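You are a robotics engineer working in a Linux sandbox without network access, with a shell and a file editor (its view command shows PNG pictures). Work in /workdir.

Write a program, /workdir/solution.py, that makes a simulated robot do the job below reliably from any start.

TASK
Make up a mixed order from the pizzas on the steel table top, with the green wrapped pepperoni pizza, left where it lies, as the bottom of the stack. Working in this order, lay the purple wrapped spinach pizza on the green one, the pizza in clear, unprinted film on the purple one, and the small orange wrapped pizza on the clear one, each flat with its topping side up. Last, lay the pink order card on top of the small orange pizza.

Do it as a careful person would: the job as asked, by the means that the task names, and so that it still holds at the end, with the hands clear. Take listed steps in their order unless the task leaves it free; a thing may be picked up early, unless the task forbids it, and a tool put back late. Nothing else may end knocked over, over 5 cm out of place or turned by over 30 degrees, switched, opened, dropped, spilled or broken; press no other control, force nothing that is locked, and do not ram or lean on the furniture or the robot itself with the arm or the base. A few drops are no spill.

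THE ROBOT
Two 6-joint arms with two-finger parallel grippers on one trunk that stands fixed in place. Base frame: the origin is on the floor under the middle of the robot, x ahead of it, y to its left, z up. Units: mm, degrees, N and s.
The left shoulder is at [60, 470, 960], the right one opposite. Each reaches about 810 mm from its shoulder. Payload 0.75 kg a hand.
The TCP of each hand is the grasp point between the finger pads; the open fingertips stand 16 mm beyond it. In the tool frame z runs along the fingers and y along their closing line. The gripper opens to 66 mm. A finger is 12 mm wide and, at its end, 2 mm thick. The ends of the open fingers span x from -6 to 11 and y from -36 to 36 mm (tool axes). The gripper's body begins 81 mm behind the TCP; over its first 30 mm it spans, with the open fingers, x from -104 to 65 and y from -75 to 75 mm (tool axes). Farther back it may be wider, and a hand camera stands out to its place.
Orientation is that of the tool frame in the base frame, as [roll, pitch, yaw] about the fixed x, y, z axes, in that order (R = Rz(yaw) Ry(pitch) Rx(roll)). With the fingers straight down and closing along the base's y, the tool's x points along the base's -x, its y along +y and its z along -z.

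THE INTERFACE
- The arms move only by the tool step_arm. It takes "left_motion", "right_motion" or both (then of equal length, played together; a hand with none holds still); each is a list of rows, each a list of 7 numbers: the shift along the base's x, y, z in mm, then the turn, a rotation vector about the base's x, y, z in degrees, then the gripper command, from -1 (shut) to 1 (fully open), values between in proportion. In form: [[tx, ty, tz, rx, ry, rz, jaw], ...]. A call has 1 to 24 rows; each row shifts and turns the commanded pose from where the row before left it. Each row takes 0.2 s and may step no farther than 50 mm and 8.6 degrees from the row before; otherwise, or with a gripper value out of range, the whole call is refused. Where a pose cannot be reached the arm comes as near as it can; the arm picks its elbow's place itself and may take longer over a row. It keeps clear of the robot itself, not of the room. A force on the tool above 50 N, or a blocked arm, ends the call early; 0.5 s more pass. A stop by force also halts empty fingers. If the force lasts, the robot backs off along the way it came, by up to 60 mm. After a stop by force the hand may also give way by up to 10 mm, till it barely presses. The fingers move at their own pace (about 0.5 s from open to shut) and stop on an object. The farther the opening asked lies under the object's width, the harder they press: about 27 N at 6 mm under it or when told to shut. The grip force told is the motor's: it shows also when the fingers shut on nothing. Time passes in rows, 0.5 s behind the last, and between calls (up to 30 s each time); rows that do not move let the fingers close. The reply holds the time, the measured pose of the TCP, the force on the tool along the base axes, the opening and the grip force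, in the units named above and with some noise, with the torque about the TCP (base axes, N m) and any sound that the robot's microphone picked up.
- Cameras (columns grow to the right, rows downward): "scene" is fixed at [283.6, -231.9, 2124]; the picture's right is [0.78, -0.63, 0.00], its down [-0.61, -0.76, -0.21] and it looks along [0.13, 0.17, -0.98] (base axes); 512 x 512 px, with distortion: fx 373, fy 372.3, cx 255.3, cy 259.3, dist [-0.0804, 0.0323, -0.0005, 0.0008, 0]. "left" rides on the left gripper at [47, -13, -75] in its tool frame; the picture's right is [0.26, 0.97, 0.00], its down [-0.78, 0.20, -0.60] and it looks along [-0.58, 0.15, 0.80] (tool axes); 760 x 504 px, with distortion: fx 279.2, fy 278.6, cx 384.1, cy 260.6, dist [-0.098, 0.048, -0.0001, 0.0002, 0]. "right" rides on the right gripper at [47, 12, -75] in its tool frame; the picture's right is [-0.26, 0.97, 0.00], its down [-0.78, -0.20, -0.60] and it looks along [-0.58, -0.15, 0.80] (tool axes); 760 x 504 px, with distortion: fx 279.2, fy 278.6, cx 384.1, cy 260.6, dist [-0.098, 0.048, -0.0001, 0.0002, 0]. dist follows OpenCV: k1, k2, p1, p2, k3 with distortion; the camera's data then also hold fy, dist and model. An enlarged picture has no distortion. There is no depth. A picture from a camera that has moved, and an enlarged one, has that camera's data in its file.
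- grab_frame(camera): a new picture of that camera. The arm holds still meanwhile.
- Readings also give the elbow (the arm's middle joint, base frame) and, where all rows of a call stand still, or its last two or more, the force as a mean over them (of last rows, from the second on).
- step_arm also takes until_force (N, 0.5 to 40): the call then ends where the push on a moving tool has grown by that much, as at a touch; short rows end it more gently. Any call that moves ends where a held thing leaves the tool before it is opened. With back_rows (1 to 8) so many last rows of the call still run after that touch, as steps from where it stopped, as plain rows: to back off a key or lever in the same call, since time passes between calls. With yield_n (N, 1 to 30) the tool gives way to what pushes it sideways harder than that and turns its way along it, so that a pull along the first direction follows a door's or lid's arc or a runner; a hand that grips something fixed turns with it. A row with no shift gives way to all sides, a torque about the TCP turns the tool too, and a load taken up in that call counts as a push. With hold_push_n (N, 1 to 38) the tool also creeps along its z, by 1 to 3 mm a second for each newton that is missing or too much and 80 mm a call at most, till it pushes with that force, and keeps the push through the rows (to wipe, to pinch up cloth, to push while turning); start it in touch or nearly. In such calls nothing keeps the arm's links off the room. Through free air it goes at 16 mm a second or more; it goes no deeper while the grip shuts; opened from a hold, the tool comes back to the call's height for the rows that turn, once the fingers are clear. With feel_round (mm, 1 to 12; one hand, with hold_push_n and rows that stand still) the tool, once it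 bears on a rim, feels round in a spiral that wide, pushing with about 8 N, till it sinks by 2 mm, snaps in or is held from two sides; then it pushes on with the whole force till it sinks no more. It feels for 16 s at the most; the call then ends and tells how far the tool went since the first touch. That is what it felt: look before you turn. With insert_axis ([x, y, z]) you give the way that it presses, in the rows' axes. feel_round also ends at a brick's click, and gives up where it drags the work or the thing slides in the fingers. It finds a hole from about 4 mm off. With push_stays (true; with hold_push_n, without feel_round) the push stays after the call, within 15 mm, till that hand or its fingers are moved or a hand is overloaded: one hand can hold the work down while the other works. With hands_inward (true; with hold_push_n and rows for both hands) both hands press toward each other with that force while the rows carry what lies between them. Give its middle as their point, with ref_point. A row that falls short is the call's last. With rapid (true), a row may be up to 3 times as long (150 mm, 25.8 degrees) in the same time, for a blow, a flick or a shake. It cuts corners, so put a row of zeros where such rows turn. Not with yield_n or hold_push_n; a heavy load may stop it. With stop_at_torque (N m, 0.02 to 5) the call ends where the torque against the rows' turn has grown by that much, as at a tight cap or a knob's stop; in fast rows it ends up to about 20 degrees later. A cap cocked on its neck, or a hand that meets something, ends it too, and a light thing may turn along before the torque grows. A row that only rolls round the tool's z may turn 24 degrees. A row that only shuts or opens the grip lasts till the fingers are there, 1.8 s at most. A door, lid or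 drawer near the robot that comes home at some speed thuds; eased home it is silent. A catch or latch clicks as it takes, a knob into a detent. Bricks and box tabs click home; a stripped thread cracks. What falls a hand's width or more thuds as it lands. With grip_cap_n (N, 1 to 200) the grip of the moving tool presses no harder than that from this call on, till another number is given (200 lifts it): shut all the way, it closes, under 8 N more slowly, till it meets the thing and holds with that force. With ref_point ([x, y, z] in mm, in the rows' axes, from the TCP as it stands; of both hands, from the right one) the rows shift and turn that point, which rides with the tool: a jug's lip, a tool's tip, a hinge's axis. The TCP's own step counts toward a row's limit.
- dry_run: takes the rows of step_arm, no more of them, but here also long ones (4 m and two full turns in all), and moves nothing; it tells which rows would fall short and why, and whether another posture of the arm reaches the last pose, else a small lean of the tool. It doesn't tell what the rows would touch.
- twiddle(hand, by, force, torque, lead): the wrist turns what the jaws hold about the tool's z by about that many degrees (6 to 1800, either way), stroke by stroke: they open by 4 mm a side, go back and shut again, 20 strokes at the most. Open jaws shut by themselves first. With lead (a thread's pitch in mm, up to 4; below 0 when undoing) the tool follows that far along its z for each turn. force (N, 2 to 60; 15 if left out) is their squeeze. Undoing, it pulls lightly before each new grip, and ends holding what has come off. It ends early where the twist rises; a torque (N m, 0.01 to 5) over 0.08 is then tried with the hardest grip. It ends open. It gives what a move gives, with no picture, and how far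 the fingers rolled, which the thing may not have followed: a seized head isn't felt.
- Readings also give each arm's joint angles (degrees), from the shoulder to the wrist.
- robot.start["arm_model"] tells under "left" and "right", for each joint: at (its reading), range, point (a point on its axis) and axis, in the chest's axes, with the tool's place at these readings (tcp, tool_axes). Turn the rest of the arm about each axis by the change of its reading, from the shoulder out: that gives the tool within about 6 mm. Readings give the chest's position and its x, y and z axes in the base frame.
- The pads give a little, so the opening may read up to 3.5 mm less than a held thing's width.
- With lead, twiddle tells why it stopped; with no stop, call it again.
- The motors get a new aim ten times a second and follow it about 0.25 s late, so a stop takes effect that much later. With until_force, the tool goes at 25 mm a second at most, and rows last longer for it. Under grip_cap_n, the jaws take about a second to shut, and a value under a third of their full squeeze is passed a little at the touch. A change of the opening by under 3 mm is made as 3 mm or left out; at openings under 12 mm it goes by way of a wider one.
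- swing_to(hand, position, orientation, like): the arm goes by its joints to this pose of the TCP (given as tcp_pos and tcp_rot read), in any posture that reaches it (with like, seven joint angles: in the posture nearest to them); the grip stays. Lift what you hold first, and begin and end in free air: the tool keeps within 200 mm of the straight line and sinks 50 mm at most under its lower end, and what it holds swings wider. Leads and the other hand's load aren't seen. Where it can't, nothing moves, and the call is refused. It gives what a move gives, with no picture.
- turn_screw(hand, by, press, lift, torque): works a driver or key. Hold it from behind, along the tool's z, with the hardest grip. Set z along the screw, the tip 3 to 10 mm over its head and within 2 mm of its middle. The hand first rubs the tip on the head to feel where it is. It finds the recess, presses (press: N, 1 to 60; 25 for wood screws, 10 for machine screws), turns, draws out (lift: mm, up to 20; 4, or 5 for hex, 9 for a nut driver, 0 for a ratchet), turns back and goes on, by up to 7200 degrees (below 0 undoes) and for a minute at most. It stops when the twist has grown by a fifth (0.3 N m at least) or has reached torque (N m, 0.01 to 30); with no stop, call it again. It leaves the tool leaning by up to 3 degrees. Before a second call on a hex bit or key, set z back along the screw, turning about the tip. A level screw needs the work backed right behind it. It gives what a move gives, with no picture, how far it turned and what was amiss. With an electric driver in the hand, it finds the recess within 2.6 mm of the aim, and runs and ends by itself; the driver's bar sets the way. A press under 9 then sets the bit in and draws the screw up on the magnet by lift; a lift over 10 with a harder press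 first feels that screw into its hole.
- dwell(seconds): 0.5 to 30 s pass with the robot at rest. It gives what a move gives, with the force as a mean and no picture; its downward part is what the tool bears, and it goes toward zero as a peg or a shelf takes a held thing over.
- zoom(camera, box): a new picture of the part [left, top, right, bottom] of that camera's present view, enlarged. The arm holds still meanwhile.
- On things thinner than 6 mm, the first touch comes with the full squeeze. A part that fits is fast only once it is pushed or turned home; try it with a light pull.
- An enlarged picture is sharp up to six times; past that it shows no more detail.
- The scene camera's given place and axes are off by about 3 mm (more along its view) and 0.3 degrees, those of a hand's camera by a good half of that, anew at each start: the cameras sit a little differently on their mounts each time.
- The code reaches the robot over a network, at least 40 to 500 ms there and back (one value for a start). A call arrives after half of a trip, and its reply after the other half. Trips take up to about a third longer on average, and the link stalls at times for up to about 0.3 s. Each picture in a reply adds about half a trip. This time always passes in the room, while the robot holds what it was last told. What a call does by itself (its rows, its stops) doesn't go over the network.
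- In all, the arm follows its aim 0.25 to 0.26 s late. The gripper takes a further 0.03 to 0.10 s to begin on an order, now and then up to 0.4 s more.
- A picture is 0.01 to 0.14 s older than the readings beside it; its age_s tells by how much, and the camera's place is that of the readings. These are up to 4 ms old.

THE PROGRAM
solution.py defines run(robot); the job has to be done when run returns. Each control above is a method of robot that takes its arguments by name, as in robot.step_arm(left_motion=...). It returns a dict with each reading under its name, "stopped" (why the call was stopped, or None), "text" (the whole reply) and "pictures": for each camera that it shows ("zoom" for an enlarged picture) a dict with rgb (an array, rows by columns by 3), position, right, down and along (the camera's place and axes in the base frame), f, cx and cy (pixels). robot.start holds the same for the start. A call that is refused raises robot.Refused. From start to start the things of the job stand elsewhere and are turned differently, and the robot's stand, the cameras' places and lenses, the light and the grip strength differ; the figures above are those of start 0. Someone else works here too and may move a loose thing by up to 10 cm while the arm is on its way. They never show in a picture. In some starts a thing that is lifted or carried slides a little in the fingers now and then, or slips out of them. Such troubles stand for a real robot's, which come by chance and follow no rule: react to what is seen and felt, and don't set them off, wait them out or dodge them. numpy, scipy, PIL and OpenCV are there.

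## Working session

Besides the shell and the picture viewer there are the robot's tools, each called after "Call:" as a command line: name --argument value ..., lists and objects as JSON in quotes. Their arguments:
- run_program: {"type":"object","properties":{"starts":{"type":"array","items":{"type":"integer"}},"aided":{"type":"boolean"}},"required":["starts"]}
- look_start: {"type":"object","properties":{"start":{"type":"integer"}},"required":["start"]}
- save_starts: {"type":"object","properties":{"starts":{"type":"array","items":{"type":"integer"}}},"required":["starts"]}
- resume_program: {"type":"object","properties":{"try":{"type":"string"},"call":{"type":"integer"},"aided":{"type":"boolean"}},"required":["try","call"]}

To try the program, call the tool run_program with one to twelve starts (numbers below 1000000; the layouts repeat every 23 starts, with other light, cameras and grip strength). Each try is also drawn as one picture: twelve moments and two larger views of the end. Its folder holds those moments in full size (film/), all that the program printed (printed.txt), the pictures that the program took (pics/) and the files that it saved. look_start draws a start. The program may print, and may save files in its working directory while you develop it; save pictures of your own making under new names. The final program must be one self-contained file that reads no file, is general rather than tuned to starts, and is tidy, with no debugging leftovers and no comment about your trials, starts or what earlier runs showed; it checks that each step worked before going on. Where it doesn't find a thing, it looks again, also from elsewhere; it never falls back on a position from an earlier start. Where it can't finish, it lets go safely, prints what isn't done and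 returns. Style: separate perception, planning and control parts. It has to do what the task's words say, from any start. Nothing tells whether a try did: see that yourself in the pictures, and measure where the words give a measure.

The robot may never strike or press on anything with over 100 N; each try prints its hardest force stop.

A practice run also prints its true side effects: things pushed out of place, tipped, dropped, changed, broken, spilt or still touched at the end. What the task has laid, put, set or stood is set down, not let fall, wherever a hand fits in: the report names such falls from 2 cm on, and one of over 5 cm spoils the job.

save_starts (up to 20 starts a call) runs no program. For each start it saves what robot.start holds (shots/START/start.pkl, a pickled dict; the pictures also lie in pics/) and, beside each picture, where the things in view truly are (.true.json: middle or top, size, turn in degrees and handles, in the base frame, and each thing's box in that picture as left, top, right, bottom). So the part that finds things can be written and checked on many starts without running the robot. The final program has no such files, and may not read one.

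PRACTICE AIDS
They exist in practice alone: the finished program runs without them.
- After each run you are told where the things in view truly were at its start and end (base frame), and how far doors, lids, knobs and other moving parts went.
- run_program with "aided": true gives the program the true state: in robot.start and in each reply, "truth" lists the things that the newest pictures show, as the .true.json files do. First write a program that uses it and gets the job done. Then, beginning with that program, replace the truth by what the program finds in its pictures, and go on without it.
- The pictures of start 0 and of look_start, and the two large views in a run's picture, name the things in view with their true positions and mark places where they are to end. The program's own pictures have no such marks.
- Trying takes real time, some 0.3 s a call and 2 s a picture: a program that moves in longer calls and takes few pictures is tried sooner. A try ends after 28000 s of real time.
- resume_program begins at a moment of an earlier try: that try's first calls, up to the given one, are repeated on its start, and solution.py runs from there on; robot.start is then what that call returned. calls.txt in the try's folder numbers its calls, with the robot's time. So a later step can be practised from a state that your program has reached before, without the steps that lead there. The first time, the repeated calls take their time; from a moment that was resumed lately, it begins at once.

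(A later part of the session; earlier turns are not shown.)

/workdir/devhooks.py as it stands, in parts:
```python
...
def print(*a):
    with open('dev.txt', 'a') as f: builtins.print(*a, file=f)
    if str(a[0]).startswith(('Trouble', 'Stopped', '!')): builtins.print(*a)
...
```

```bash
cd /workdir && cat mm.py; ls runs/019_start32/pics | grep png | sed -n 76,92p | tr '\n' ' '; grep -c . runs/019_start32/calls.txt; grep 'zoom' runs/019_start32/calls.txt | awk '{printf $1" "}'
```

```text
import sys
from PIL import Image
run,size,*fs=sys.argv[1:]; size=int(size); n=min(len(fs),1600//size)
ims=[Image.open(f'runs/{run}/pics/{f}.png') for f in fs]; ims=[i.resize((size,size*i.height//i.width)) for i in ims]; H=max(i.height for i in ims)
W=Image.new('RGB',(n*size,H*((len(fs)+n-1)//n)))
for i,im in enumerate(ims): W.paste(im,((i%n)*size,(i//n)*H))
W.save('pics/v.png')
177_zoom.png 184_zoom.png 190_zoom.png 191_zoom.png 192_zoom.png 193_zoom.png 198_zoom.png 210_zoom.png 211_zoom.png 212_zoom.png 214_zoom.png 221_zoom.png 222_zoom.png 224_zoom.png 232_zoom.png 237_zoom.png 238_zoom.png 320
6 8 10 12 14 15 16 17 19 22 25 30 34 37 42 48 53 58 62 65 70 72 74 76 78 79 80 81 83 84 85 87 98 99 101 107 108 110 117 122 123 124 127 138 139 141 147 149 150 152 159 164 165 166 167 171 182 183 184 186 192 193 195 202 207 208 209 213 214 215 216 217 238 239 241 242 243 244 245 264 265 267 268 269 270 271 292 293 295 296 297 298 299 320 
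```

```bash
cd /workdir && python3 mm.py 019_start32 530 192_zoom 193_zoom 198_zoom 211_zoom 212_zoom 214_zoom
```

```text
(no output)
```

View /workdir/pics/v.png

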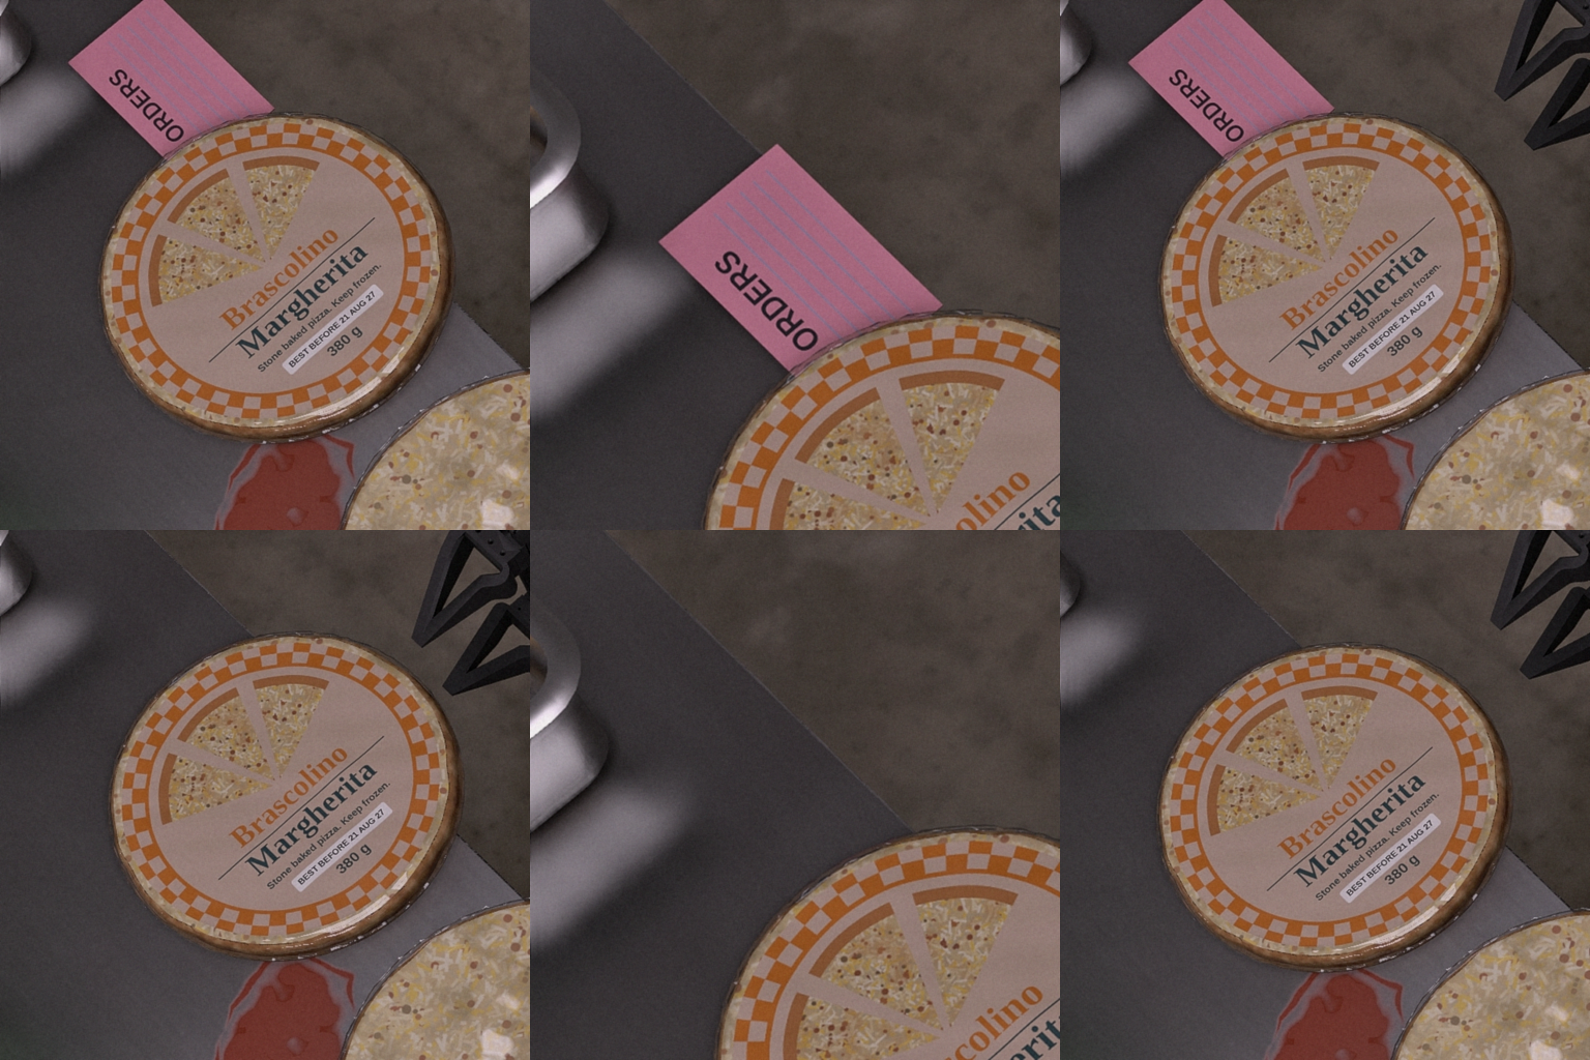

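```bash
cd /workdir && cat > solution.py <<'E'
def run(robot):
    print({k: v for k, v in robot.start.items() if k.startswith('right') or k in ('heard', 'time_s')})
    r = robot.grab_frame(camera='scene')
    for t in r.get('truth', []):
        if t['name'][:5] in ('small', 'order'): print(t)
E
```

```text
(no output)
```

Call:
resume_program --try "019_start32" --call 175 --aided true

```text
start 32: the program ran to its end; ended at 235 s after 1 calls; force stops 0; side effects: frozen small is still touched; picture: runs/020_start32/film.png
truly, at the start (base frame, mm): wrapped pizza middle [685.0, 213.0, 912.0], turned 174.0 degrees; wrapped pizza middle [659.0, -69.0, 912.0], turned 174.0 degrees; clear-wrapped pizza middle [724.0, 520.0, 909.0], turned 170.0 degrees; small wrapped pizza middle [615.0, -355.0, 913.0], turned 174.0 degrees; order card middle [559.0, -513.0, 903.0], turned -96.0 degrees
truly, at the end (base frame, mm): wrapped pizza middle [659.0, -68.0, 931.0], turned 154.0 degrees; wrapped pizza middle [660.0, -70.0, 912.0], turned 174.0 degrees; clear-wrapped pizza middle [656.0, -68.0, 949.0], turned 149.0 degrees; small wrapped pizza middle [615.0, -355.0, 913.0], turned 175.0 degrees; order card middle [559.0, -513.0, 909.0], turned -96.0 degrees; piece of crust middle [655.0, -649.0, 912.0]; scrap tub middle [653.0, -683.0, 942.0], turned -96.0 degrees; piece of crust middle [649.0, -716.0, 911.0]
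{'time_s': 235.1, 'right_tcp_pos': [526.7, -324.7, 914.7], 'right_tcp_rot': [89.3, 2.1, 88.3], 'right_wrist_force': [-12.1, -2.7, 4.0], 'right_mean force': [-11.17, -2.18, 3.56], 'right_torque': [0.08, -0.12, -0.17], 'right_width': 19.2, 'right_grip_force': 33.5, 'right_joint angles': [29.5, 29.4, 0.0, 129.6, 32.7, -72.8, 76.7], 'right_elbow': [233.0, -372.1, 1191.9], "right joints allow a turn about the tool's z of": [90.0, -250.0]}
{'name': 'small wrapped pizza', 'centre': [615.0, -355.0, 913.0], 'size': [233.0, 233.0, 20.0], 'yaw': 175.0, 'tilt': 1, 'foot_top_z': [901.0, 926.0]}
{'name': 'order card', 'centre': [559.0, -513.0, 909.0], 'size': [127.0, 76.0, 2.0], 'yaw': -96.0, 'tilt': 7, 'foot_top_z': [900.0, 918.0]}
```

Call:
resume_program --try "019_start32" --call 176 --aided true

```text
start 32: the program ran to its end; ended at 236 s after 1 calls; force stops 0; side effects: frozen small is still touched; picture: runs/021_start32/film.png
truly, at the start (base frame, mm): wrapped pizza middle [685.0, 213.0, 912.0], turned 174.0 degrees; wrapped pizza middle [659.0, -69.0, 912.0], turned 174.0 degrees; clear-wrapped pizza middle [724.0, 520.0, 909.0], turned 170.0 degrees; small wrapped pizza middle [615.0, -355.0, 913.0], turned 174.0 degrees; order card middle [559.0, -513.0, 903.0], turned -96.0 degrees
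truly, at the end (base frame, mm): wrapped pizza middle [659.0, -68.0, 931.0], turned 154.0 degrees; wrapped pizza middle [660.0, -70.0, 912.0], turned 174.0 degrees; clear-wrapped pizza middle [656.0, -68.0, 949.0], turned 149.0 degrees; small wrapped pizza middle [606.0, -356.0, 913.0], turned 174.0 degrees; order card middle [548.0, -513.0, 904.0], turned -96.0 degrees; piece of crust middle [655.0, -649.0, 912.0]; scrap tub middle [653.0, -683.0, 942.0], turned -96.0 degrees; piece of crust middle [649.0, -716.0, 911.0]
{'time_s': 236.3, 'right_tcp_pos': [516.3, -325.1, 915.9], 'right_tcp_rot': [89.3, 1.8, 88.3], 'right_wrist_force': [10.4, 4.2, -13.6], 'right_torque': [-0.16, 0.45, 0.19], 'right_width': 19.2, 'right_grip_force': 33.1, 'right_joint angles': [30.4, 28.5, 0.0, 131.6, 33.5, -73.9, 77.3], 'right_elbow': [229.0, -371.2, 1195.1], "right joints allow a turn about the tool's z of": [90.0, -250.0]}
{'name': 'small wrapped pizza', 'centre': [606.0, -355.0, 913.0], 'size': [233.0, 233.0, 20.0], 'yaw': 174.0, 'tilt': 0, 'foot_top_z': [902.0, 924.0]}
{'name': 'order card', 'centre': [548.0, -513.0, 904.0], 'size': [127.0, 76.0, 2.0], 'yaw': -96.0, 'tilt': 1, 'foot_top_z': [901.0, 906.0]}
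```

Call:
resume_program --try "019_start32" --call 177 --aided true

```text
start 32: the program ran to its end; ended at 237 s after 1 calls; force stops 0; side effects: frozen small is still touched; picture: runs/022_start32/film.png
truly, at the start (base frame, mm): wrapped pizza middle [685.0, 213.0, 912.0], turned 174.0 degrees; wrapped pizza middle [659.0, -69.0, 912.0], turned 174.0 degrees; clear-wrapped pizza middle [724.0, 520.0, 909.0], turned 170.0 degrees; small wrapped pizza middle [615.0, -355.0, 913.0], turned 174.0 degrees; order card middle [559.0, -513.0, 903.0], turned -96.0 degrees
truly, at the end (base frame, mm): wrapped pizza middle [659.0, -68.0, 931.0], turned 154.0 degrees; wrapped pizza middle [660.0, -70.0, 912.0], turned 174.0 degrees; clear-wrapped pizza middle [656.0, -68.0, 949.0], turned 149.0 degrees; small wrapped pizza middle [606.0, -356.0, 913.0], turned 174.0 degrees; order card middle [548.0, -514.0, 903.0], turned -96.0 degrees; piece of crust middle [655.0, -649.0, 912.0]; scrap tub middle [653.0, -683.0, 942.0], turned -96.0 degrees; piece of crust middle [649.0, -716.0, 911.0]
{'time_s': 237.3, 'right_tcp_pos': [516.5, -325.5, 917.6], 'right_tcp_rot': [88.9, 1.4, 88.2], 'right_wrist_force': [6.6, 3.5, -10.5], 'right_mean force': [7.85, 3.94, -11.58], 'right_torque': [0.0, 0.37, 0.01], 'right_width': 23.4, 'right_grip_force': 0.8, 'right_joint angles': [30.4, 28.4, 0.0, 131.6, 33.5, -74.3, 77.6], 'right_elbow': [228.0, -371.1, 1195.9], "right joints allow a turn about the tool's z of": [90.0, -250.0]}
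{'name': 'small wrapped pizza', 'centre': [606.0, -356.0, 913.0], 'size': [233.0, 233.0, 20.0], 'yaw': 174.0, 'tilt': 1, 'foot_top_z': [901.0, 924.0]}
{'name': 'order card', 'centre': [548.0, -514.0, 903.0], 'size': [127.0, 76.0, 2.0], 'yaw': -96.0, 'tilt': 1, 'foot_top_z': [901.0, 905.0]}
```

Call:
resume_program --try "019_start32" --call 180 --aided true

```text
start 32: the program ran to its end; ended at 240 s after 1 calls; force stops 0; side effects: none; picture: runs/023_start32/film.png
truly, at the start (base frame, mm): wrapped pizza middle [685.0, 213.0, 912.0], turned 174.0 degrees; wrapped pizza middle [659.0, -69.0, 912.0], turned 174.0 degrees; clear-wrapped pizza middle [724.0, 520.0, 909.0], turned 170.0 degrees; small wrapped pizza middle [615.0, -355.0, 913.0], turned 174.0 degrees; order card middle [559.0, -513.0, 903.0], turned -96.0 degrees
truly, at the end (base frame, mm): wrapped pizza middle [659.0, -68.0, 931.0], turned 154.0 degrees; wrapped pizza middle [660.0, -70.0, 912.0], turned 174.0 degrees; clear-wrapped pizza middle [656.0, -68.0, 949.0], turned 149.0 degrees; small wrapped pizza middle [606.0, -356.0, 913.0], turned 174.0 degrees; order card middle [548.0, -514.0, 903.0], turned -96.0 degrees; piece of crust middle [655.0, -649.0, 912.0]; scrap tub middle [653.0, -683.0, 942.0], turned -96.0 degrees; piece of crust middle [649.0, -716.0, 911.0]
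{'time_s': 239.9, 'right_tcp_pos': [516.4, -325.2, 919.1], 'right_tcp_rot': [88.7, 1.4, 88.2], 'right_wrist_force': [5.7, 3.0, -12.6], 'right_mean force': [6.3, 3.38, -12.98], 'right_torque': [0.02, -0.23, 0.01], 'right_width': 66.0, 'right_grip_force': 0.1, 'right_joint angles': [30.5, 28.2, 0.0, 131.6, 33.7, -74.3, 77.5], 'right_elbow': [227.0, -371.1, 1195.9], "right joints allow a turn about the tool's z of": [90.0, -250.0]}
{'name': 'small wrapped pizza', 'centre': [606.0, -356.0, 913.0], 'size': [233.0, 233.0, 20.0], 'yaw': 174.0, 'tilt': 1, 'foot_top_z': [902.0, 924.0]}
{'name': 'order card', 'centre': [548.0, -514.0, 903.0], 'size': [127.0, 76.0, 2.0], 'yaw': -96.0, 'tilt': 1, 'foot_top_z': [901.0, 905.0]}
```

Call:
resume_program --try "019_start32" --call 184 --aided true

```text
start 32: the program ran to its end; ended at 242 s after 1 calls; force stops 0; side effects: none; picture: runs/024_start32/film.png
truly, at the start (base frame, mm): wrapped pizza middle [685.0, 213.0, 912.0], turned 174.0 degrees; wrapped pizza middle [659.0, -69.0, 912.0], turned 174.0 degrees; clear-wrapped pizza middle [724.0, 520.0, 909.0], turned 170.0 degrees; small wrapped pizza middle [615.0, -355.0, 913.0], turned 174.0 degrees; order card middle [559.0, -513.0, 903.0], turned -96.0 degrees
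truly, at the end (base frame, mm): wrapped pizza middle [659.0, -68.0, 931.0], turned 154.0 degrees; wrapped pizza middle [660.0, -70.0, 912.0], turned 174.0 degrees; clear-wrapped pizza middle [656.0, -68.0, 949.0], turned 149.0 degrees; small wrapped pizza middle [606.0, -356.0, 913.0], turned 174.0 degrees; order card middle [548.0, -514.0, 903.0], turned -96.0 degrees; piece of crust middle [655.0, -649.0, 912.0]; scrap tub middle [653.0, -683.0, 942.0], turned -96.0 degrees; piece of crust middle [649.0, -716.0, 911.0]
{'time_s': 242.2, 'right_tcp_pos': [460.3, -320.5, 918.3], 'right_tcp_rot': [88.9, 1.4, 88.1], 'right_wrist_force': [8.5, 4.3, -12.7], 'right_torque': [-0.06, 0.33, 0.16], 'right_width': 66.0, 'right_grip_force': 0.0, 'right_joint angles': [37.8, 25.4, 0.0, 140.8, 40.3, -80.4, 79.7], 'right_elbow': [204.0, -358.2, 1206.1]}
{'name': 'small wrapped pizza', 'centre': [606.0, -356.0, 913.0], 'size': [233.0, 233.0, 20.0], 'yaw': 174.0, 'tilt': 1, 'foot_top_z': [902.0, 924.0]}
{'name': 'order card', 'centre': [548.0, -514.0, 903.0], 'size': [127.0, 76.0, 2.0], 'yaw': -96.0, 'tilt': 1, 'foot_top_z': [901.0, 905.0]}
```

```bash
cd /workdir && grep -h 'gripped' runs/0{08,09,10,11,12}_*/dev.txt | grep "'small'" | cut -c1-200 | head -50; grep -n 'heard' runs/019_start32/dev.txt
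```

```text
gripped depth 35 width 21.3 of 21.5 force 26.4 [ 467.6 -395.4  904.6] [('small', [561.0, -404.0, 909.0], 178.0, 1), ('order', [501.0, -556.0, 898.0], -92.0, 1)]
gripped depth 44 width 21.3 of 21.5 force 26.7 [ 467.8 -396.8  904.9] [('small', [552.0, -404.0, 909.0], 178.0, 1), ('order', [493.0, -556.0, 898.0], -92.0, 1)]
gripped depth 35 width 21.3 of 21.5 force 27.4 [ 467.  -392.8  906.8] [('small', [561.0, -403.0, 909.0], 178.0, 1), ('order', [503.0, -556.0, 899.0], -92.0, 2)]
gripped depth 44 width 21.3 of 21.5 force 26.5 [ 467.1 -393.8  906.1] [('small', [552.0, -404.0, 907.0], 178.0, 0)]
gripped depth 36 width 18.9 of 19.7 force 31.1 [ 496.  -424.   914.3] [('small', [573.0, -431.0, 916.0], 175.0, 1)]
gripped depth 36 width 21.4 of 21.8 force 30.1 [ 561.7 -347.8  921.2] [('small', [654.0, -345.0, 921.0], -176.0, 1), ('order', [610.0, -503.0, 911.0], -86.0, 2)]
gripped depth 44 width 21.4 of 21.8 force 29.9 [ 559.9 -347.1  921.3] [('small', [646.0, -346.0, 921.0], -177.0, 1), ('order', [610.0, -503.0, 911.0], -86.0, 2)]
gripped depth 46 width 22.0 of 22.2 force 25.2 [ 543.7 -454.5  906.3] [('small', [633.0, -449.0, 906.0], -178.0, 1), ('order', [581.0, -615.0, 895.0], -88.0, 1)]
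gripped depth 59 width 22.0 of 22.2 force 25.2 [ 542.3 -455.1  906.7] [('small', [618.0, -451.0, 906.0], -178.0, 1), ('order', [581.0, -615.0, 895.0], -88.0, 1)]
gripped depth 43 width 19.4 of 19.4 force 22.7 [ 523.3 -417.6  912.3] [('small', [590.0, -422.0, 910.0], -180.0, 1), ('order', [550.0, -585.0, 901.0], -90.0, 1)]
gripped depth 51 width 19.4 of 19.4 force 22.3 [ 519.9 -422.5  912.2] [('small', [578.0, -425.0, 911.0], 180.0, 1), ('order', [550.0, -585.0, 901.0], -90.0, 1)]
gripped depth 43 width 19.2 of 19.4 force 25.3 [ 494.5 -401.   903.4] [('small', [568.0, -402.0, 908.0], 176.0, 2), ('order', [517.0, -561.0, 904.0], -94.0, 8)]
gripped depth 51 width 18.9 of 19.4 force 24.7 [ 493.8 -403.4  904. ] [('small', [557.0, -402.0, 907.0], 175.0, 1), ('order', [513.0, -562.0, 901.0], -94.0, 5)]
gripped depth 41 width 21.1 of 21.2 force 27.1 [ 485.6 -410.6  906.5] [('small', [567.0, -418.0, 905.0], 176.0, 1), ('order', [503.0, -569.0, 895.0], -94.0, 1)]
gripped depth 56 width 21.1 of 21.2 force 27.6 [ 484.3 -412.2  906.7] [('small', [550.0, -419.0, 905.0], 176.0, 1), ('order', [485.0, -570.0, 895.0], -94.0, 1)]
gripped depth 45 width 21.7 of 22.1 force 33.2 [ 586.5 -378.5  901. ] [('small', [677.0, -380.0, 903.0], 179.0, 1), ('order', [621.0, -534.0, 893.0], -91.0, 1)]
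gripped depth 58 width 21.7 of 22.1 force 32.6 [ 586.2 -380.4  900.6] [('small', [664.0, -382.0, 903.0], 179.0, 1), ('order', [607.0, -536.0, 893.0], -91.0, 1)]
gripped depth 41 width 21.3 of 21.4 force 29.9 [ 545.  -445.4  903. ] [('small', [624.0, -446.0, 907.0], -179.0, 1), ('order', [573.0, -602.0, 898.0], -89.0, 2)]
gripped depth 57 width 21.1 of 21.4 force 30.1 [ 542.1 -445.2  904.6] [('small', [606.0, -446.0, 907.0], -179.0, 1), ('order', [555.0, -602.0, 896.0], -89.0, 1)]
gripped depth 45 width 19.5 of 19.8 force 32.1 [ 542.3 -346.4  915.7] [('small', [616.0, -355.0, 913.0], 174.0, 1), ('order', [560.0, -513.0, 905.0], -95.0, 2)]
gripped depth 52 width 19.5 of 19.8 force 31.8 [ 541.1 -348.8  916.3] [('small', [606.0, -356.0, 913.0], 174.0, 1), ('order', [550.0, -514.0, 903.0], -96.0, 1)]
gripped depth 45 width 19.6 of 19.8 force 31.6 [ 543.7 -343.9  913.9] [('small', [616.0, -355.0, 914.0], 175.0, 1), ('order', [560.0, -513.0, 910.0], -96.0, 8)]
gripped depth 52 width 19.2 of 19.8 force 32.1 [ 541.1 -349.5  915.6] [('small', [605.0, -359.0, 913.0], 174.0, 1), ('order', [547.0, -517.0, 903.0], -97.0, 1)]
gripped depth 45 width 19.5 of 19.8 force 32.9 [ 568.1 -457.7  906.6] [('small', [643.0, -456.0, 904.0], -178.0, 1), ('order', [610.0, -620.0, 895.0], -88.0, 1)]
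gripped depth 52 width 19.5 of 19.8 force 32.5 [ 564.2 -458.3  905.8] [('small', [633.0, -456.0, 904.0], -177.0, 1), ('order', [610.0, -620.0, 897.0], -88.0, 3)]
gripped depth 45 width 19.6 of 19.8 force 32.4 [ 540.3 -318.2  913.8] [('small', [613.0, -319.0, 913.0], -177.0, 1), ('order', [581.0, -483.0, 910.0], -87.0, 8)]
gripped depth 52 width 19.5 of 19.8 force 32.4 [ 538.3 -322.5  914.7] [('small', [602.0, -322.0, 912.0], -178.0, 1), ('order', [569.0, -487.0, 904.0], -88.0, 1)]
gripped depth 44 width 21.8 of 22.0 force 33.0 [ 540.3 -350.7  920.5] [('small', [626.0, -346.0, 920.0], -177.0, 1), ('order', [581.0, -504.0, 910.0], -87.0, 1)]
gripped depth 58 width 21.8 of 22.0 force 33.1 [ 538.  -350.8  921.1] [('small', [611.0, -348.0, 920.0], -177.0, 1), ('order', [565.0, -505.0, 910.0], -87.0, 1)]
gripped depth 44 width 21.8 of 22.0 force 32.7 [ 516.1 -471.9  922.1] [('small', [595.0, -475.0, 923.0], -180.0, 1), ('order', [542.0, -630.0, 910.0], -90.0, 0)]
gripped depth 58 width 21.8 of 22.0 force 32.8 [ 514.6 -472.3  921.7] [('small', [578.0, -475.0, 923.0], -180.0, 1), ('order', [542.0, -630.0, 910.0], -90.0, 0)]
gripped depth 43 width 21.1 of 21.6 force 33.6 [ 473.  -399.   906.3] [('small', [560.0, -404.0, 910.0], 177.0, 1), ('order', [501.0, -556.0, 900.0], -92.0, 2)]
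gripped depth 57 width 21.1 of 21.6 force 32.8 [ 472.4 -400.4  907.6] [('small', [544.0, -405.0, 909.0], 177.0, 1), ('order', [483.0, -557.0, 898.0], -93.0, 1)]
gripped depth 44 width 21.7 of 21.8 force 30.0 [ 568.7 -347.5  920.7] [('small', [653.0, -345.0, 921.0], -176.0, 1), ('order', [610.0, -503.0, 911.0], -86.0, 2)]
gripped depth 58 width 21.5 of 21.8 force 29.5 [ 566.2 -350.6  922.2] [('small', [636.0, -348.0, 921.0], -176.0, 1), ('order', [593.0, -506.0, 910.0], -86.0, 1)]
gripped depth 44 width 19.3 of 19.7 force 19.7 [ 502.6 -426.9  914.5] [('small', [573.0, -432.0, 917.0], 175.0, 1), ('order', [518.0, -591.0, 907.0], -95.0, 0)]
gripped depth 52 width 19.3 of 19.7 force 20.1 [ 501.9 -427.5  915.1] [('small', [562.0, -432.0, 918.0], 175.0, 1), ('order', [508.0, -591.0, 907.0], -94.0, 0)]
gripped depth 43 width 23.2 of 19.5 force 21.1 [ 564.9 -332.4  918.4] [('small', [634.0, -333.0, 921.0], 180.0, 2), ('order', [591.0, -497.0, 918.0], -91.0, 8)]
gripped depth 52 width 19.0 of 19.5 force 21.4 [ 563.6 -331.   920.7] [('small', [622.0, -331.0, 920.0], -180.0, 1), ('order', [583.0, -497.0, 918.0], -90.0, 8)]
gripped depth 46 width 22.1 of 22.3 force 26.2 [ 543.3 -461.4  906.2] [('small', [633.0, -449.0, 906.0], -178.0, 1), ('order', [581.0, -615.0, 895.0], -88.0, 1)]
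gripped depth 59 width 22.1 of 22.3 force 26.0 [ 541.8 -459.5  906.6] [('small', [618.0, -448.0, 906.0], -177.0, 1), ('order', [567.0, -615.0, 895.0], -87.0, 1)]
gripped depth 41 width 21.0 of 21.4 force 32.7 [ 540.4 -447.2  905.4] [('small', [624.0, -446.0, 910.0], -179.0, 3), ('order', [573.0, -602.0, 901.0], -89.0, 6)]
gripped depth 57 width 20.7 of 21.4 force 32.9 [ 539.6 -448.4  906.5] [('small', [607.0, -449.0, 907.0], -179.0, 1), ('order', [573.0, -602.0, 897.0], -89.0, 1)]
gripped depth 45 width 21.6 of 22.0 force 27.7 [ 590.  -376.   903.8] [('small', [677.0, -380.0, 904.0], 179.0, 1), ('order', [621.0, -534.0, 893.0], -91.0, 1)]
gripped depth 58 width 21.6 of 22.0 force 27.8 [ 586.2 -374.6  904.2] [('small', [660.0, -379.0, 904.0], 179.0, 1), ('order', [606.0, -534.0, 893.0], -89.0, 1)]grep: runs/008_*/dev.txt: No such file or directory
```

```bash
cd /workdir && cat > solution.py <<'E'
import numpy as np
def run(robot):
    robot.grab_frame(camera='scene')
    rng = np.random.default_rng(1)
    def go(rows, tag):
        r = robot.step_arm(right_motion=rows)
        T = {t['name'][:5]: t for t in r.get('truth', [])}
        c, p = T.get('order'), T.get('small')
        out.append(f"{tag} w{r['right_width']:.0f} " + (f"{c['centre'][0]:.0f},{c['centre'][1]:.0f},{c['centre'][2]-903:.0f}t{c['tilt']}" if c else 'GONE') + f" p{p['centre'][2]-913:.0f}t{p['tilt']}" + (' HEARD' if 'heard' in r else ''))
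        return r, c
    j = lambda w: 2 * w / 66 - 1
    sign = -1
    for i in range(40):
        out = []; dz = float(rng.uniform(-3, 1)); dy = float(rng.uniform(-1, 1))
        robot.step_arm(right_motion=[[0, dy, dz, 0, 0, 0, 1]])
        for w in (27.8, 21.8, 0): r, c = go([[0] * 6 + [j(w)]], 'g')
        r, c = go([[3 * sign, 0, 0, 0, 0, 0, -1]] * 3, 'P')
        for w in (23.2, 29.2): r, c = go([[0] * 6 + [j(w)]], 'r')
        r, c = go([[0, -dy, -dz, 0, 0, 0, 1]], 'o')
        print(i, round(dz), ' | '.join(out)); sign = -sign
        if not c or c['centre'][2] < 800: break
E
```

```text
(no output)
```

Call:
resume_program --try "019_start32" --call 172 --aided true

```text
start 32: the program ran to its end; ended at 564 s after 321 calls; force stops 1, the hardest at 55 N; side effects: none; picture: runs/025_start32/film.png
truly, at the start (base frame, mm): wrapped pizza middle [685.0, 213.0, 912.0], turned 174.0 degrees; wrapped pizza middle [659.0, -69.0, 912.0], turned 174.0 degrees; clear-wrapped pizza middle [724.0, 520.0, 909.0], turned 170.0 degrees; small wrapped pizza middle [615.0, -355.0, 913.0], turned 174.0 degrees; order card middle [559.0, -513.0, 903.0], turned -96.0 degrees
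truly, at the end (base frame, mm): wrapped pizza middle [659.0, -68.0, 931.0], turned 154.0 degrees; wrapped pizza middle [660.0, -70.0, 912.0], turned 174.0 degrees; clear-wrapped pizza middle [656.0, -68.0, 949.0], turned 149.0 degrees; small wrapped pizza middle [622.0, -378.0, 912.0], turned 170.0 degrees; order card middle [561.0, -552.0, 903.0], turned -100.0 degrees; piece of crust middle [655.0, -649.0, 912.0]; scrap tub middle [653.0, -683.0, 942.0], turned -96.0 degrees; piece of crust middle [649.0, -716.0, 911.0]
r w30 566,-545,0t0 p2t2 | o w66 564,-547,0t0 p-1t0
27 -2 g w28 564,-547,0t0 p4t3 | g w22 564,-547,0t0 p5t3 | g w19 564,-547,0t0 p12t1 | P w19 564,-547,0t0 p15t1 | r w23 564,-547,0t0 p6t4 | r w30 564,-547,0t0 p4t3 | o w65 564,-547,0t0 p-1t0
28 0 g w28 564,-547,0t0 p6t4 | g w22 564,-547,0t0 p7t4 | g w19 564,-547,0t0 p16t1 | P w19 564,-547,0t0 p13t1 | r w23 564,-547,0t0 p5t3 | r w30 564,-547,0t0 p3t2 | o w66 564,-547,0t0 p-1t0
29 1 g w28 564,-547,0t0 p4t3 | g w22 564,-547,0t0 p5t3 | g w19 564,-547,0t0 p11t0 | P w19 564,-547,0t0 p13t1 | r w23 564,-547,0t0 p6t4 | r w30 564,-547,0t0 p4t3 | o w66 564,-547,0t0 p-1t0
30 -2 g w28 564,-547,0t0 p6t4 | g w22 564,-547,0t0 p8t5 | g w19 564,-547,0t0 p17t1 | P w19 564,-547,0t0 p13t1 | r w23 564,-547,0t0 p6t4 | r w30 564,-547,0t0 p4t3 | o w66 564,-547,0t0 p-1t0
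31 0 g w28 564,-547,0t0 p4t3 | g w22 564,-547,0t0 p6t4 | g w19 564,-547,0t0 p12t1 | P w19 564,-547,0t0 p15t1 | r w23 564,-547,0t0 p7t4 | r w30 564,-547,0t0 p5t3 | o w65 564,-547,0t0 p-1t0
32 0 g w28 564,-547,0t0 p5t3 | g w22 564,-547,0t0 p7t4 | g w19 564,-547,0t0 p15t1 | P w19 564,-547,0t0 p11t0 | r w23 564,-547,0t0 p5t3 | r w30 564,-547,0t0 p3t2 | o w66 561,-552,0t0 p-1t0
33 -2 g w28 561,-552,0t0 p4t3 | g w22 561,-552,0t0 p6t4 | g w19 561,-552,0t0 p13t1 | P w19 561,-552,0t0 p17t1 | r w23 561,-552,0t0 p8t5 | r w30 561,-552,0t0 p5t3 | o w65 561,-552,0t0 p-1t0
34 0 g w28 561,-552,0t0 p6t4 | g w21 561,-552,0t0 p7t4 | g w19 561,-552,0t0 p14t1 | P w19 561,-552,0t0 p10t0 | r w23 561,-552,0t0 p4t3 | r w30 561,-552,0t0 p3t2 | o w66 561,-552,0t0 p-1t0
35 -2 g w28 561,-552,0t0 p5t3 | g w22 561,-552,0t0 p6t4 | g w19 561,-552,0t0 p13t1 | P w19 561,-552,0t0 p15t1 | r w23 561,-552,0t0 p7t4 | r w30 561,-552,0t0 p5t3 | o w66 561,-552,0t0 p-1t0
36 1 g w28 561,-552,0t0 p5t3 | g w22 561,-552,0t0 p7t4 | g w19 561,-552,0t0 p14t1 | P w19 561,-552,0t0 p10t0 | r w23 561,-552,0t0 p5t3 | r w30 561,-552,0t0 p3t2 | o w66 561,-552,0t0 p-1t0
37 -1 g w28 561,-552,0t0 p4t3 | g w22 561,-552,0t0 p6t4 | g w19 561,-552,0t0 p13t1 | P w19 561,-552,0t0 p16t1 | r w23 561,-552,0t0 p6t4 | r w30 561,-552,0t0 p4t3 | o w66 561,-552,0t0 p-1t0
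38 0 g w28 561,-552,0t0 p6t4 | g w22 561,-552,0t0 p7t4 | g w19 561,-552,0t0 p14t1 | P w19 561,-552,0t0 p11t1 | r w23 561,-552,0t0 p4t3 | r w30 561,-552,0t0 p3t2 | o w66 561,-552,0t0 p-1t0
39 0 g w28 561,-552,0t0 p4t3 | g w22 561,-552,0t0 p5t3 | g w19 561,-552,0t0 p11t0 | P w19 561,-552,0t0 p12t1 | r w23 561,-552,0t0 p6t4 | r w30 561,-552,0t0 p4t3 | o w66 561,-552,0t0 p-1t0
```

```bash
cd /workdir && head -n 27 runs/025_start32/printed.txt
```

```text
0 -1 g w28 559,-513,0t1 p0t1 | g w23 561,-513,7t8 p2t2 | g w19 566,-545,0t0 p-1t0 | P w19 566,-545,0t0 p-1t1 | r w24 566,-545,0t0 p-1t0 | r w29 566,-545,0t0 p-1t0 | o w66 566,-545,0t0 p-1t0
1 -2 g w28 566,-545,0t0 p-1t0 | g w22 566,-545,0t0 p-1t0 | g w19 566,-545,0t0 p-1t0 | P w19 566,-545,0t0 p-1t0 | r w23 566,-545,0t0 p-1t0 | r w28 566,-545,0t0 p-1t0 | o w62 566,-545,0t0 p-1t0
2 -2 g w27 566,-545,0t0 p-1t0 | g w22 566,-545,0t0 p-1t0 | g w19 566,-545,0t0 p-1t0 | P w19 566,-545,0t0 p-1t0 | r w23 566,-545,0t0 p-1t0 | r w29 566,-545,0t0 p-1t0 | o w66 566,-545,0t0 p-1t0
3 0 g w28 566,-545,0t0 p-1t0 | g w23 566,-545,0t0 p-1t0 | g w19 566,-545,0t0 p-1t0 | P w19 566,-545,0t0 p-1t0 | r w23 566,-545,0t0 p-1t0 | r w28 566,-545,0t0 p-1t0 | o w63 566,-545,0t0 p-1t0
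4 -1 g w28 566,-545,0t0 p-1t0 | g w22 566,-545,0t0 p-1t0 | g w19 566,-545,0t0 p-1t0 | P w19 566,-545,0t0 p-1t0 | r w23 566,-545,0t0 p-1t0 | r w29 566,-545,0t0 p-1t0 | o w66 566,-545,0t0 p-1t0
5 0 g w28 566,-545,0t0 p-1t0 | g w22 566,-545,0t0 p-1t0 | g w19 566,-545,0t0 p-1t0 | P w19 566,-545,0t0 p0t0 | r w23 566,-545,0t0 p-1t0 | r w28 566,-545,0t0 p-1t0 | o w64 566,-545,0t0 p-1t0
6 -2 g w28 566,-545,0t0 p7t4 | g w22 566,-545,0t0 p9t5 | g w19 566,-545,0t0 p18t2 | P w19 566,-545,0t0 p15t1 | r w23 566,-545,0t0 p7t4 | r w29 566,-545,0t0 p3t2 | o w65 566,-545,0t0 p-1t0
7 -2 g w28 566,-545,0t0 p4t3 | g w22 566,-545,0t0 p6t4 | g w19 566,-545,0t0 p14t1 | P w19 566,-545,0t0 p16t1 | r w23 566,-545,0t0 p7t4 | r w30 566,-545,0t0 p5t3 | o w66 566,-545,0t0 p-1t0
8 -2 g w28 566,-545,0t0 p6t4 | g w22 566,-545,0t0 p8t5 | g w19 566,-545,0t0 p17t1 | P w19 566,-545,0t0 p14t1 | r w23 566,-545,0t0 p6t4 | r w30 566,-545,0t0 p4t3 | o w66 566,-545,0t0 p-1t0
9 -2 g w28 566,-545,0t0 p5t3 | g w22 566,-545,0t0 p6t4 | g w19 566,-545,0t0 p13t1 | P w19 566,-545,0t0 p15t1 | r w23 566,-545,0t0 p7t4 | r w30 566,-545,0t0 p5t3 | o w65 566,-545,0t0 p-1t0
10 0 g w28 566,-545,0t0 p5t3 | g w22 566,-545,0t0 p7t4 | g w19 566,-545,0t0 p15t1 | P w19 566,-545,0t0 p12t1 | r w23 566,-545,0t0 p5t3 | r w30 566,-545,0t0 p3t2 | o w66 566,-545,0t0 p-1t0
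11 -1 g w28 566,-545,0t0 p4t3 | g w22 566,-545,0t0 p6t4 | g w19 566,-545,0t0 p12t1 | P w19 566,-545,0t0 p15t1 | r w23 566,-545,0t0 p7t4 | r w30 566,-545,0t0 p5t3 | o w65 566,-545,0t0 p-1t0
12 1 g w28 566,-545,0t0 p5t3 | g w22 566,-545,0t0 p7t4 | g w19 566,-545,0t0 p15t1 | P w19 566,-545,0t0 p11t0 | r w23 566,-545,0t0 p4t3 | r w30 566,-545,0t0 p3t2 | o w66 566,-545,0t0 p-1t0
13 -1 g w28 566,-545,0t0 p4t3 | g w22 566,-545,0t0 p5t4 | g w19 566,-545,0t0 p12t1 | P w19 566,-545,0t0 p14t1 | r w23 566,-545,0t0 p6t4 | r w30 566,-545,0t0 p4t3 | o w66 566,-545,0t0 p-1t0
14 -2 g w28 566,-545,0t0 p5t3 | g w22 566,-545,0t0 p7t4 | g w19 566,-545,0t0 p15t1 | P w19 566,-545,0t0 p11t0 | r w23 566,-545,0t0 p4t3 | r w30 566,-545,0t0 p4t3 | o w66 566,-545,0t0 p-1t0
15 -1 g w28 566,-545,0t0 p4t3 | g w22 566,-545,0t0 p6t4 | g w19 566,-545,0t0 p13t1 | P w19 566,-545,0t0 p16t1 | r w23 566,-545,0t0 p7t4 | r w30 566,-545,0t0 p4t3 | o w66 566,-545,0t0 p-1t0
16 -1 g w28 566,-545,0t0 p5t3 | g w22 566,-545,0t0 p7t4 | g w19 566,-545,0t0 p14t1 | P w19 566,-545,0t0 p11t0 | r w23 566,-545,0t0 p5t3 | r w30 566,-545,0t0 p3t2 | o w66 566,-545,0t0 p-1t0
17 -1 g w28 566,-545,0t0 p4t3 | g w22 566,-545,0t0 p5t3 | g w19 566,-545,0t0 p11t0 | P w19 566,-545,0t0 p13t1 | r w23 566,-545,0t0 p6t4 | r w30 566,-545,0t0 p4t3 | o w66 566,-545,0t0 p-1t0
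18 -3 g w28 566,-545,0t0 p6t4 | g w22 566,-545,0t0 p8t5 | g w19 566,-545,0t0 p17t1 | P w19 566,-545,0t0 p11t1 | r w23 566,-545,0t0 p5t3 | r w30 566,-545,0t0 p3t2 | o w66 566,-545,0t0 p-1t0
19 -1 g w28 566,-545,0t0 p3t2 | g w22 566,-545,0t0 p5t3 | g w19 566,-545,0t0 p10t0 | P w19 566,-545,0t0 p12t1 | r w23 566,-545,0t0 p6t4 | r w30 566,-545,0t0 p4t3 | o w65 566,-545,0t0 p-1t0
20 0 g w28 566,-545,0t0 p6t4 | g w22 566,-545,0t0 p7t4 | g w19 566,-545,0t0 p15t1 | P w19 566,-545,0t0 p12t1 | r w23 566,-545,0t0 p4t3 | r w30 566,-545,0t0 p3t2 | o w66 566,-545,0t0 p-1t0
21 -1 g w28 566,-545,0t0 p3t2 | g w22 566,-545,0t0 p5t3 | g w19 566,-545,0t0 p11t1 | P w19 566,-545,0t0 p15t1 | r w23 566,-545,0t0 p7t4 | r w30 566,-545,0t0 p5t3 | o w65 566,-545,0t0 p-1t0
22 0 g w28 566,-545,0t0 p5t3 | g w22 566,-545,0t0 p7t4 | g w19 566,-545,0t0 p15t1 | P w19 566,-545,0t0 p12t0 | r w23 566,-545,0t0 p4t3 | r w30 566,-545,0t0 p3t2 | o w66 566,-545,0t0 p-1t0
23 -1 g w28 566,-545,0t0 p4t3 | g w22 566,-545,0t0 p6t4 | g w19 566,-545,0t0 p12t1 | P w19 566,-545,0t0 p15t1 | r w23 566,-545,0t0 p7t4 | r w30 566,-545,0t0 p5t3 | o w66 566,-545,0t0 p-1t0
24 -2 g w28 566,-545,0t0 p6t4 | g w22 566,-545,0t0 p8t5 | g w19 566,-545,0t0 p16t1 | P w19 566,-545,0t0 p12t1 | r w23 566,-545,0t0 p5t3 | r w30 566,-545,0t0 p4t2 | o w66 566,-545,0t0 p-1t0
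25 0 g w28 566,-545,0t0 p3t2 | g w22 566,-545,0t0 p5t3 | g w19 566,-545,0t0 p11t0 | P w19 566,-545,0t0 p12t1 | r w23 566,-545,0t0 p6t4 | r w30 566,-545,0t0 p4t3 | o w66 566,-545,0t0 p-1t0
26 -2 g w28 566,-545,0t0 p5t3 | g w22 566,-545,0t0 p6t4 | g w19 566,-545,0t0 p14t1 | P w19 566,-545,0t0 p11t1 | r w23 566,-545,0t0 p4t3 | r w30 566,-545,0t0 p2t2 | o w66 564,-547,0t0 p-1t0
```

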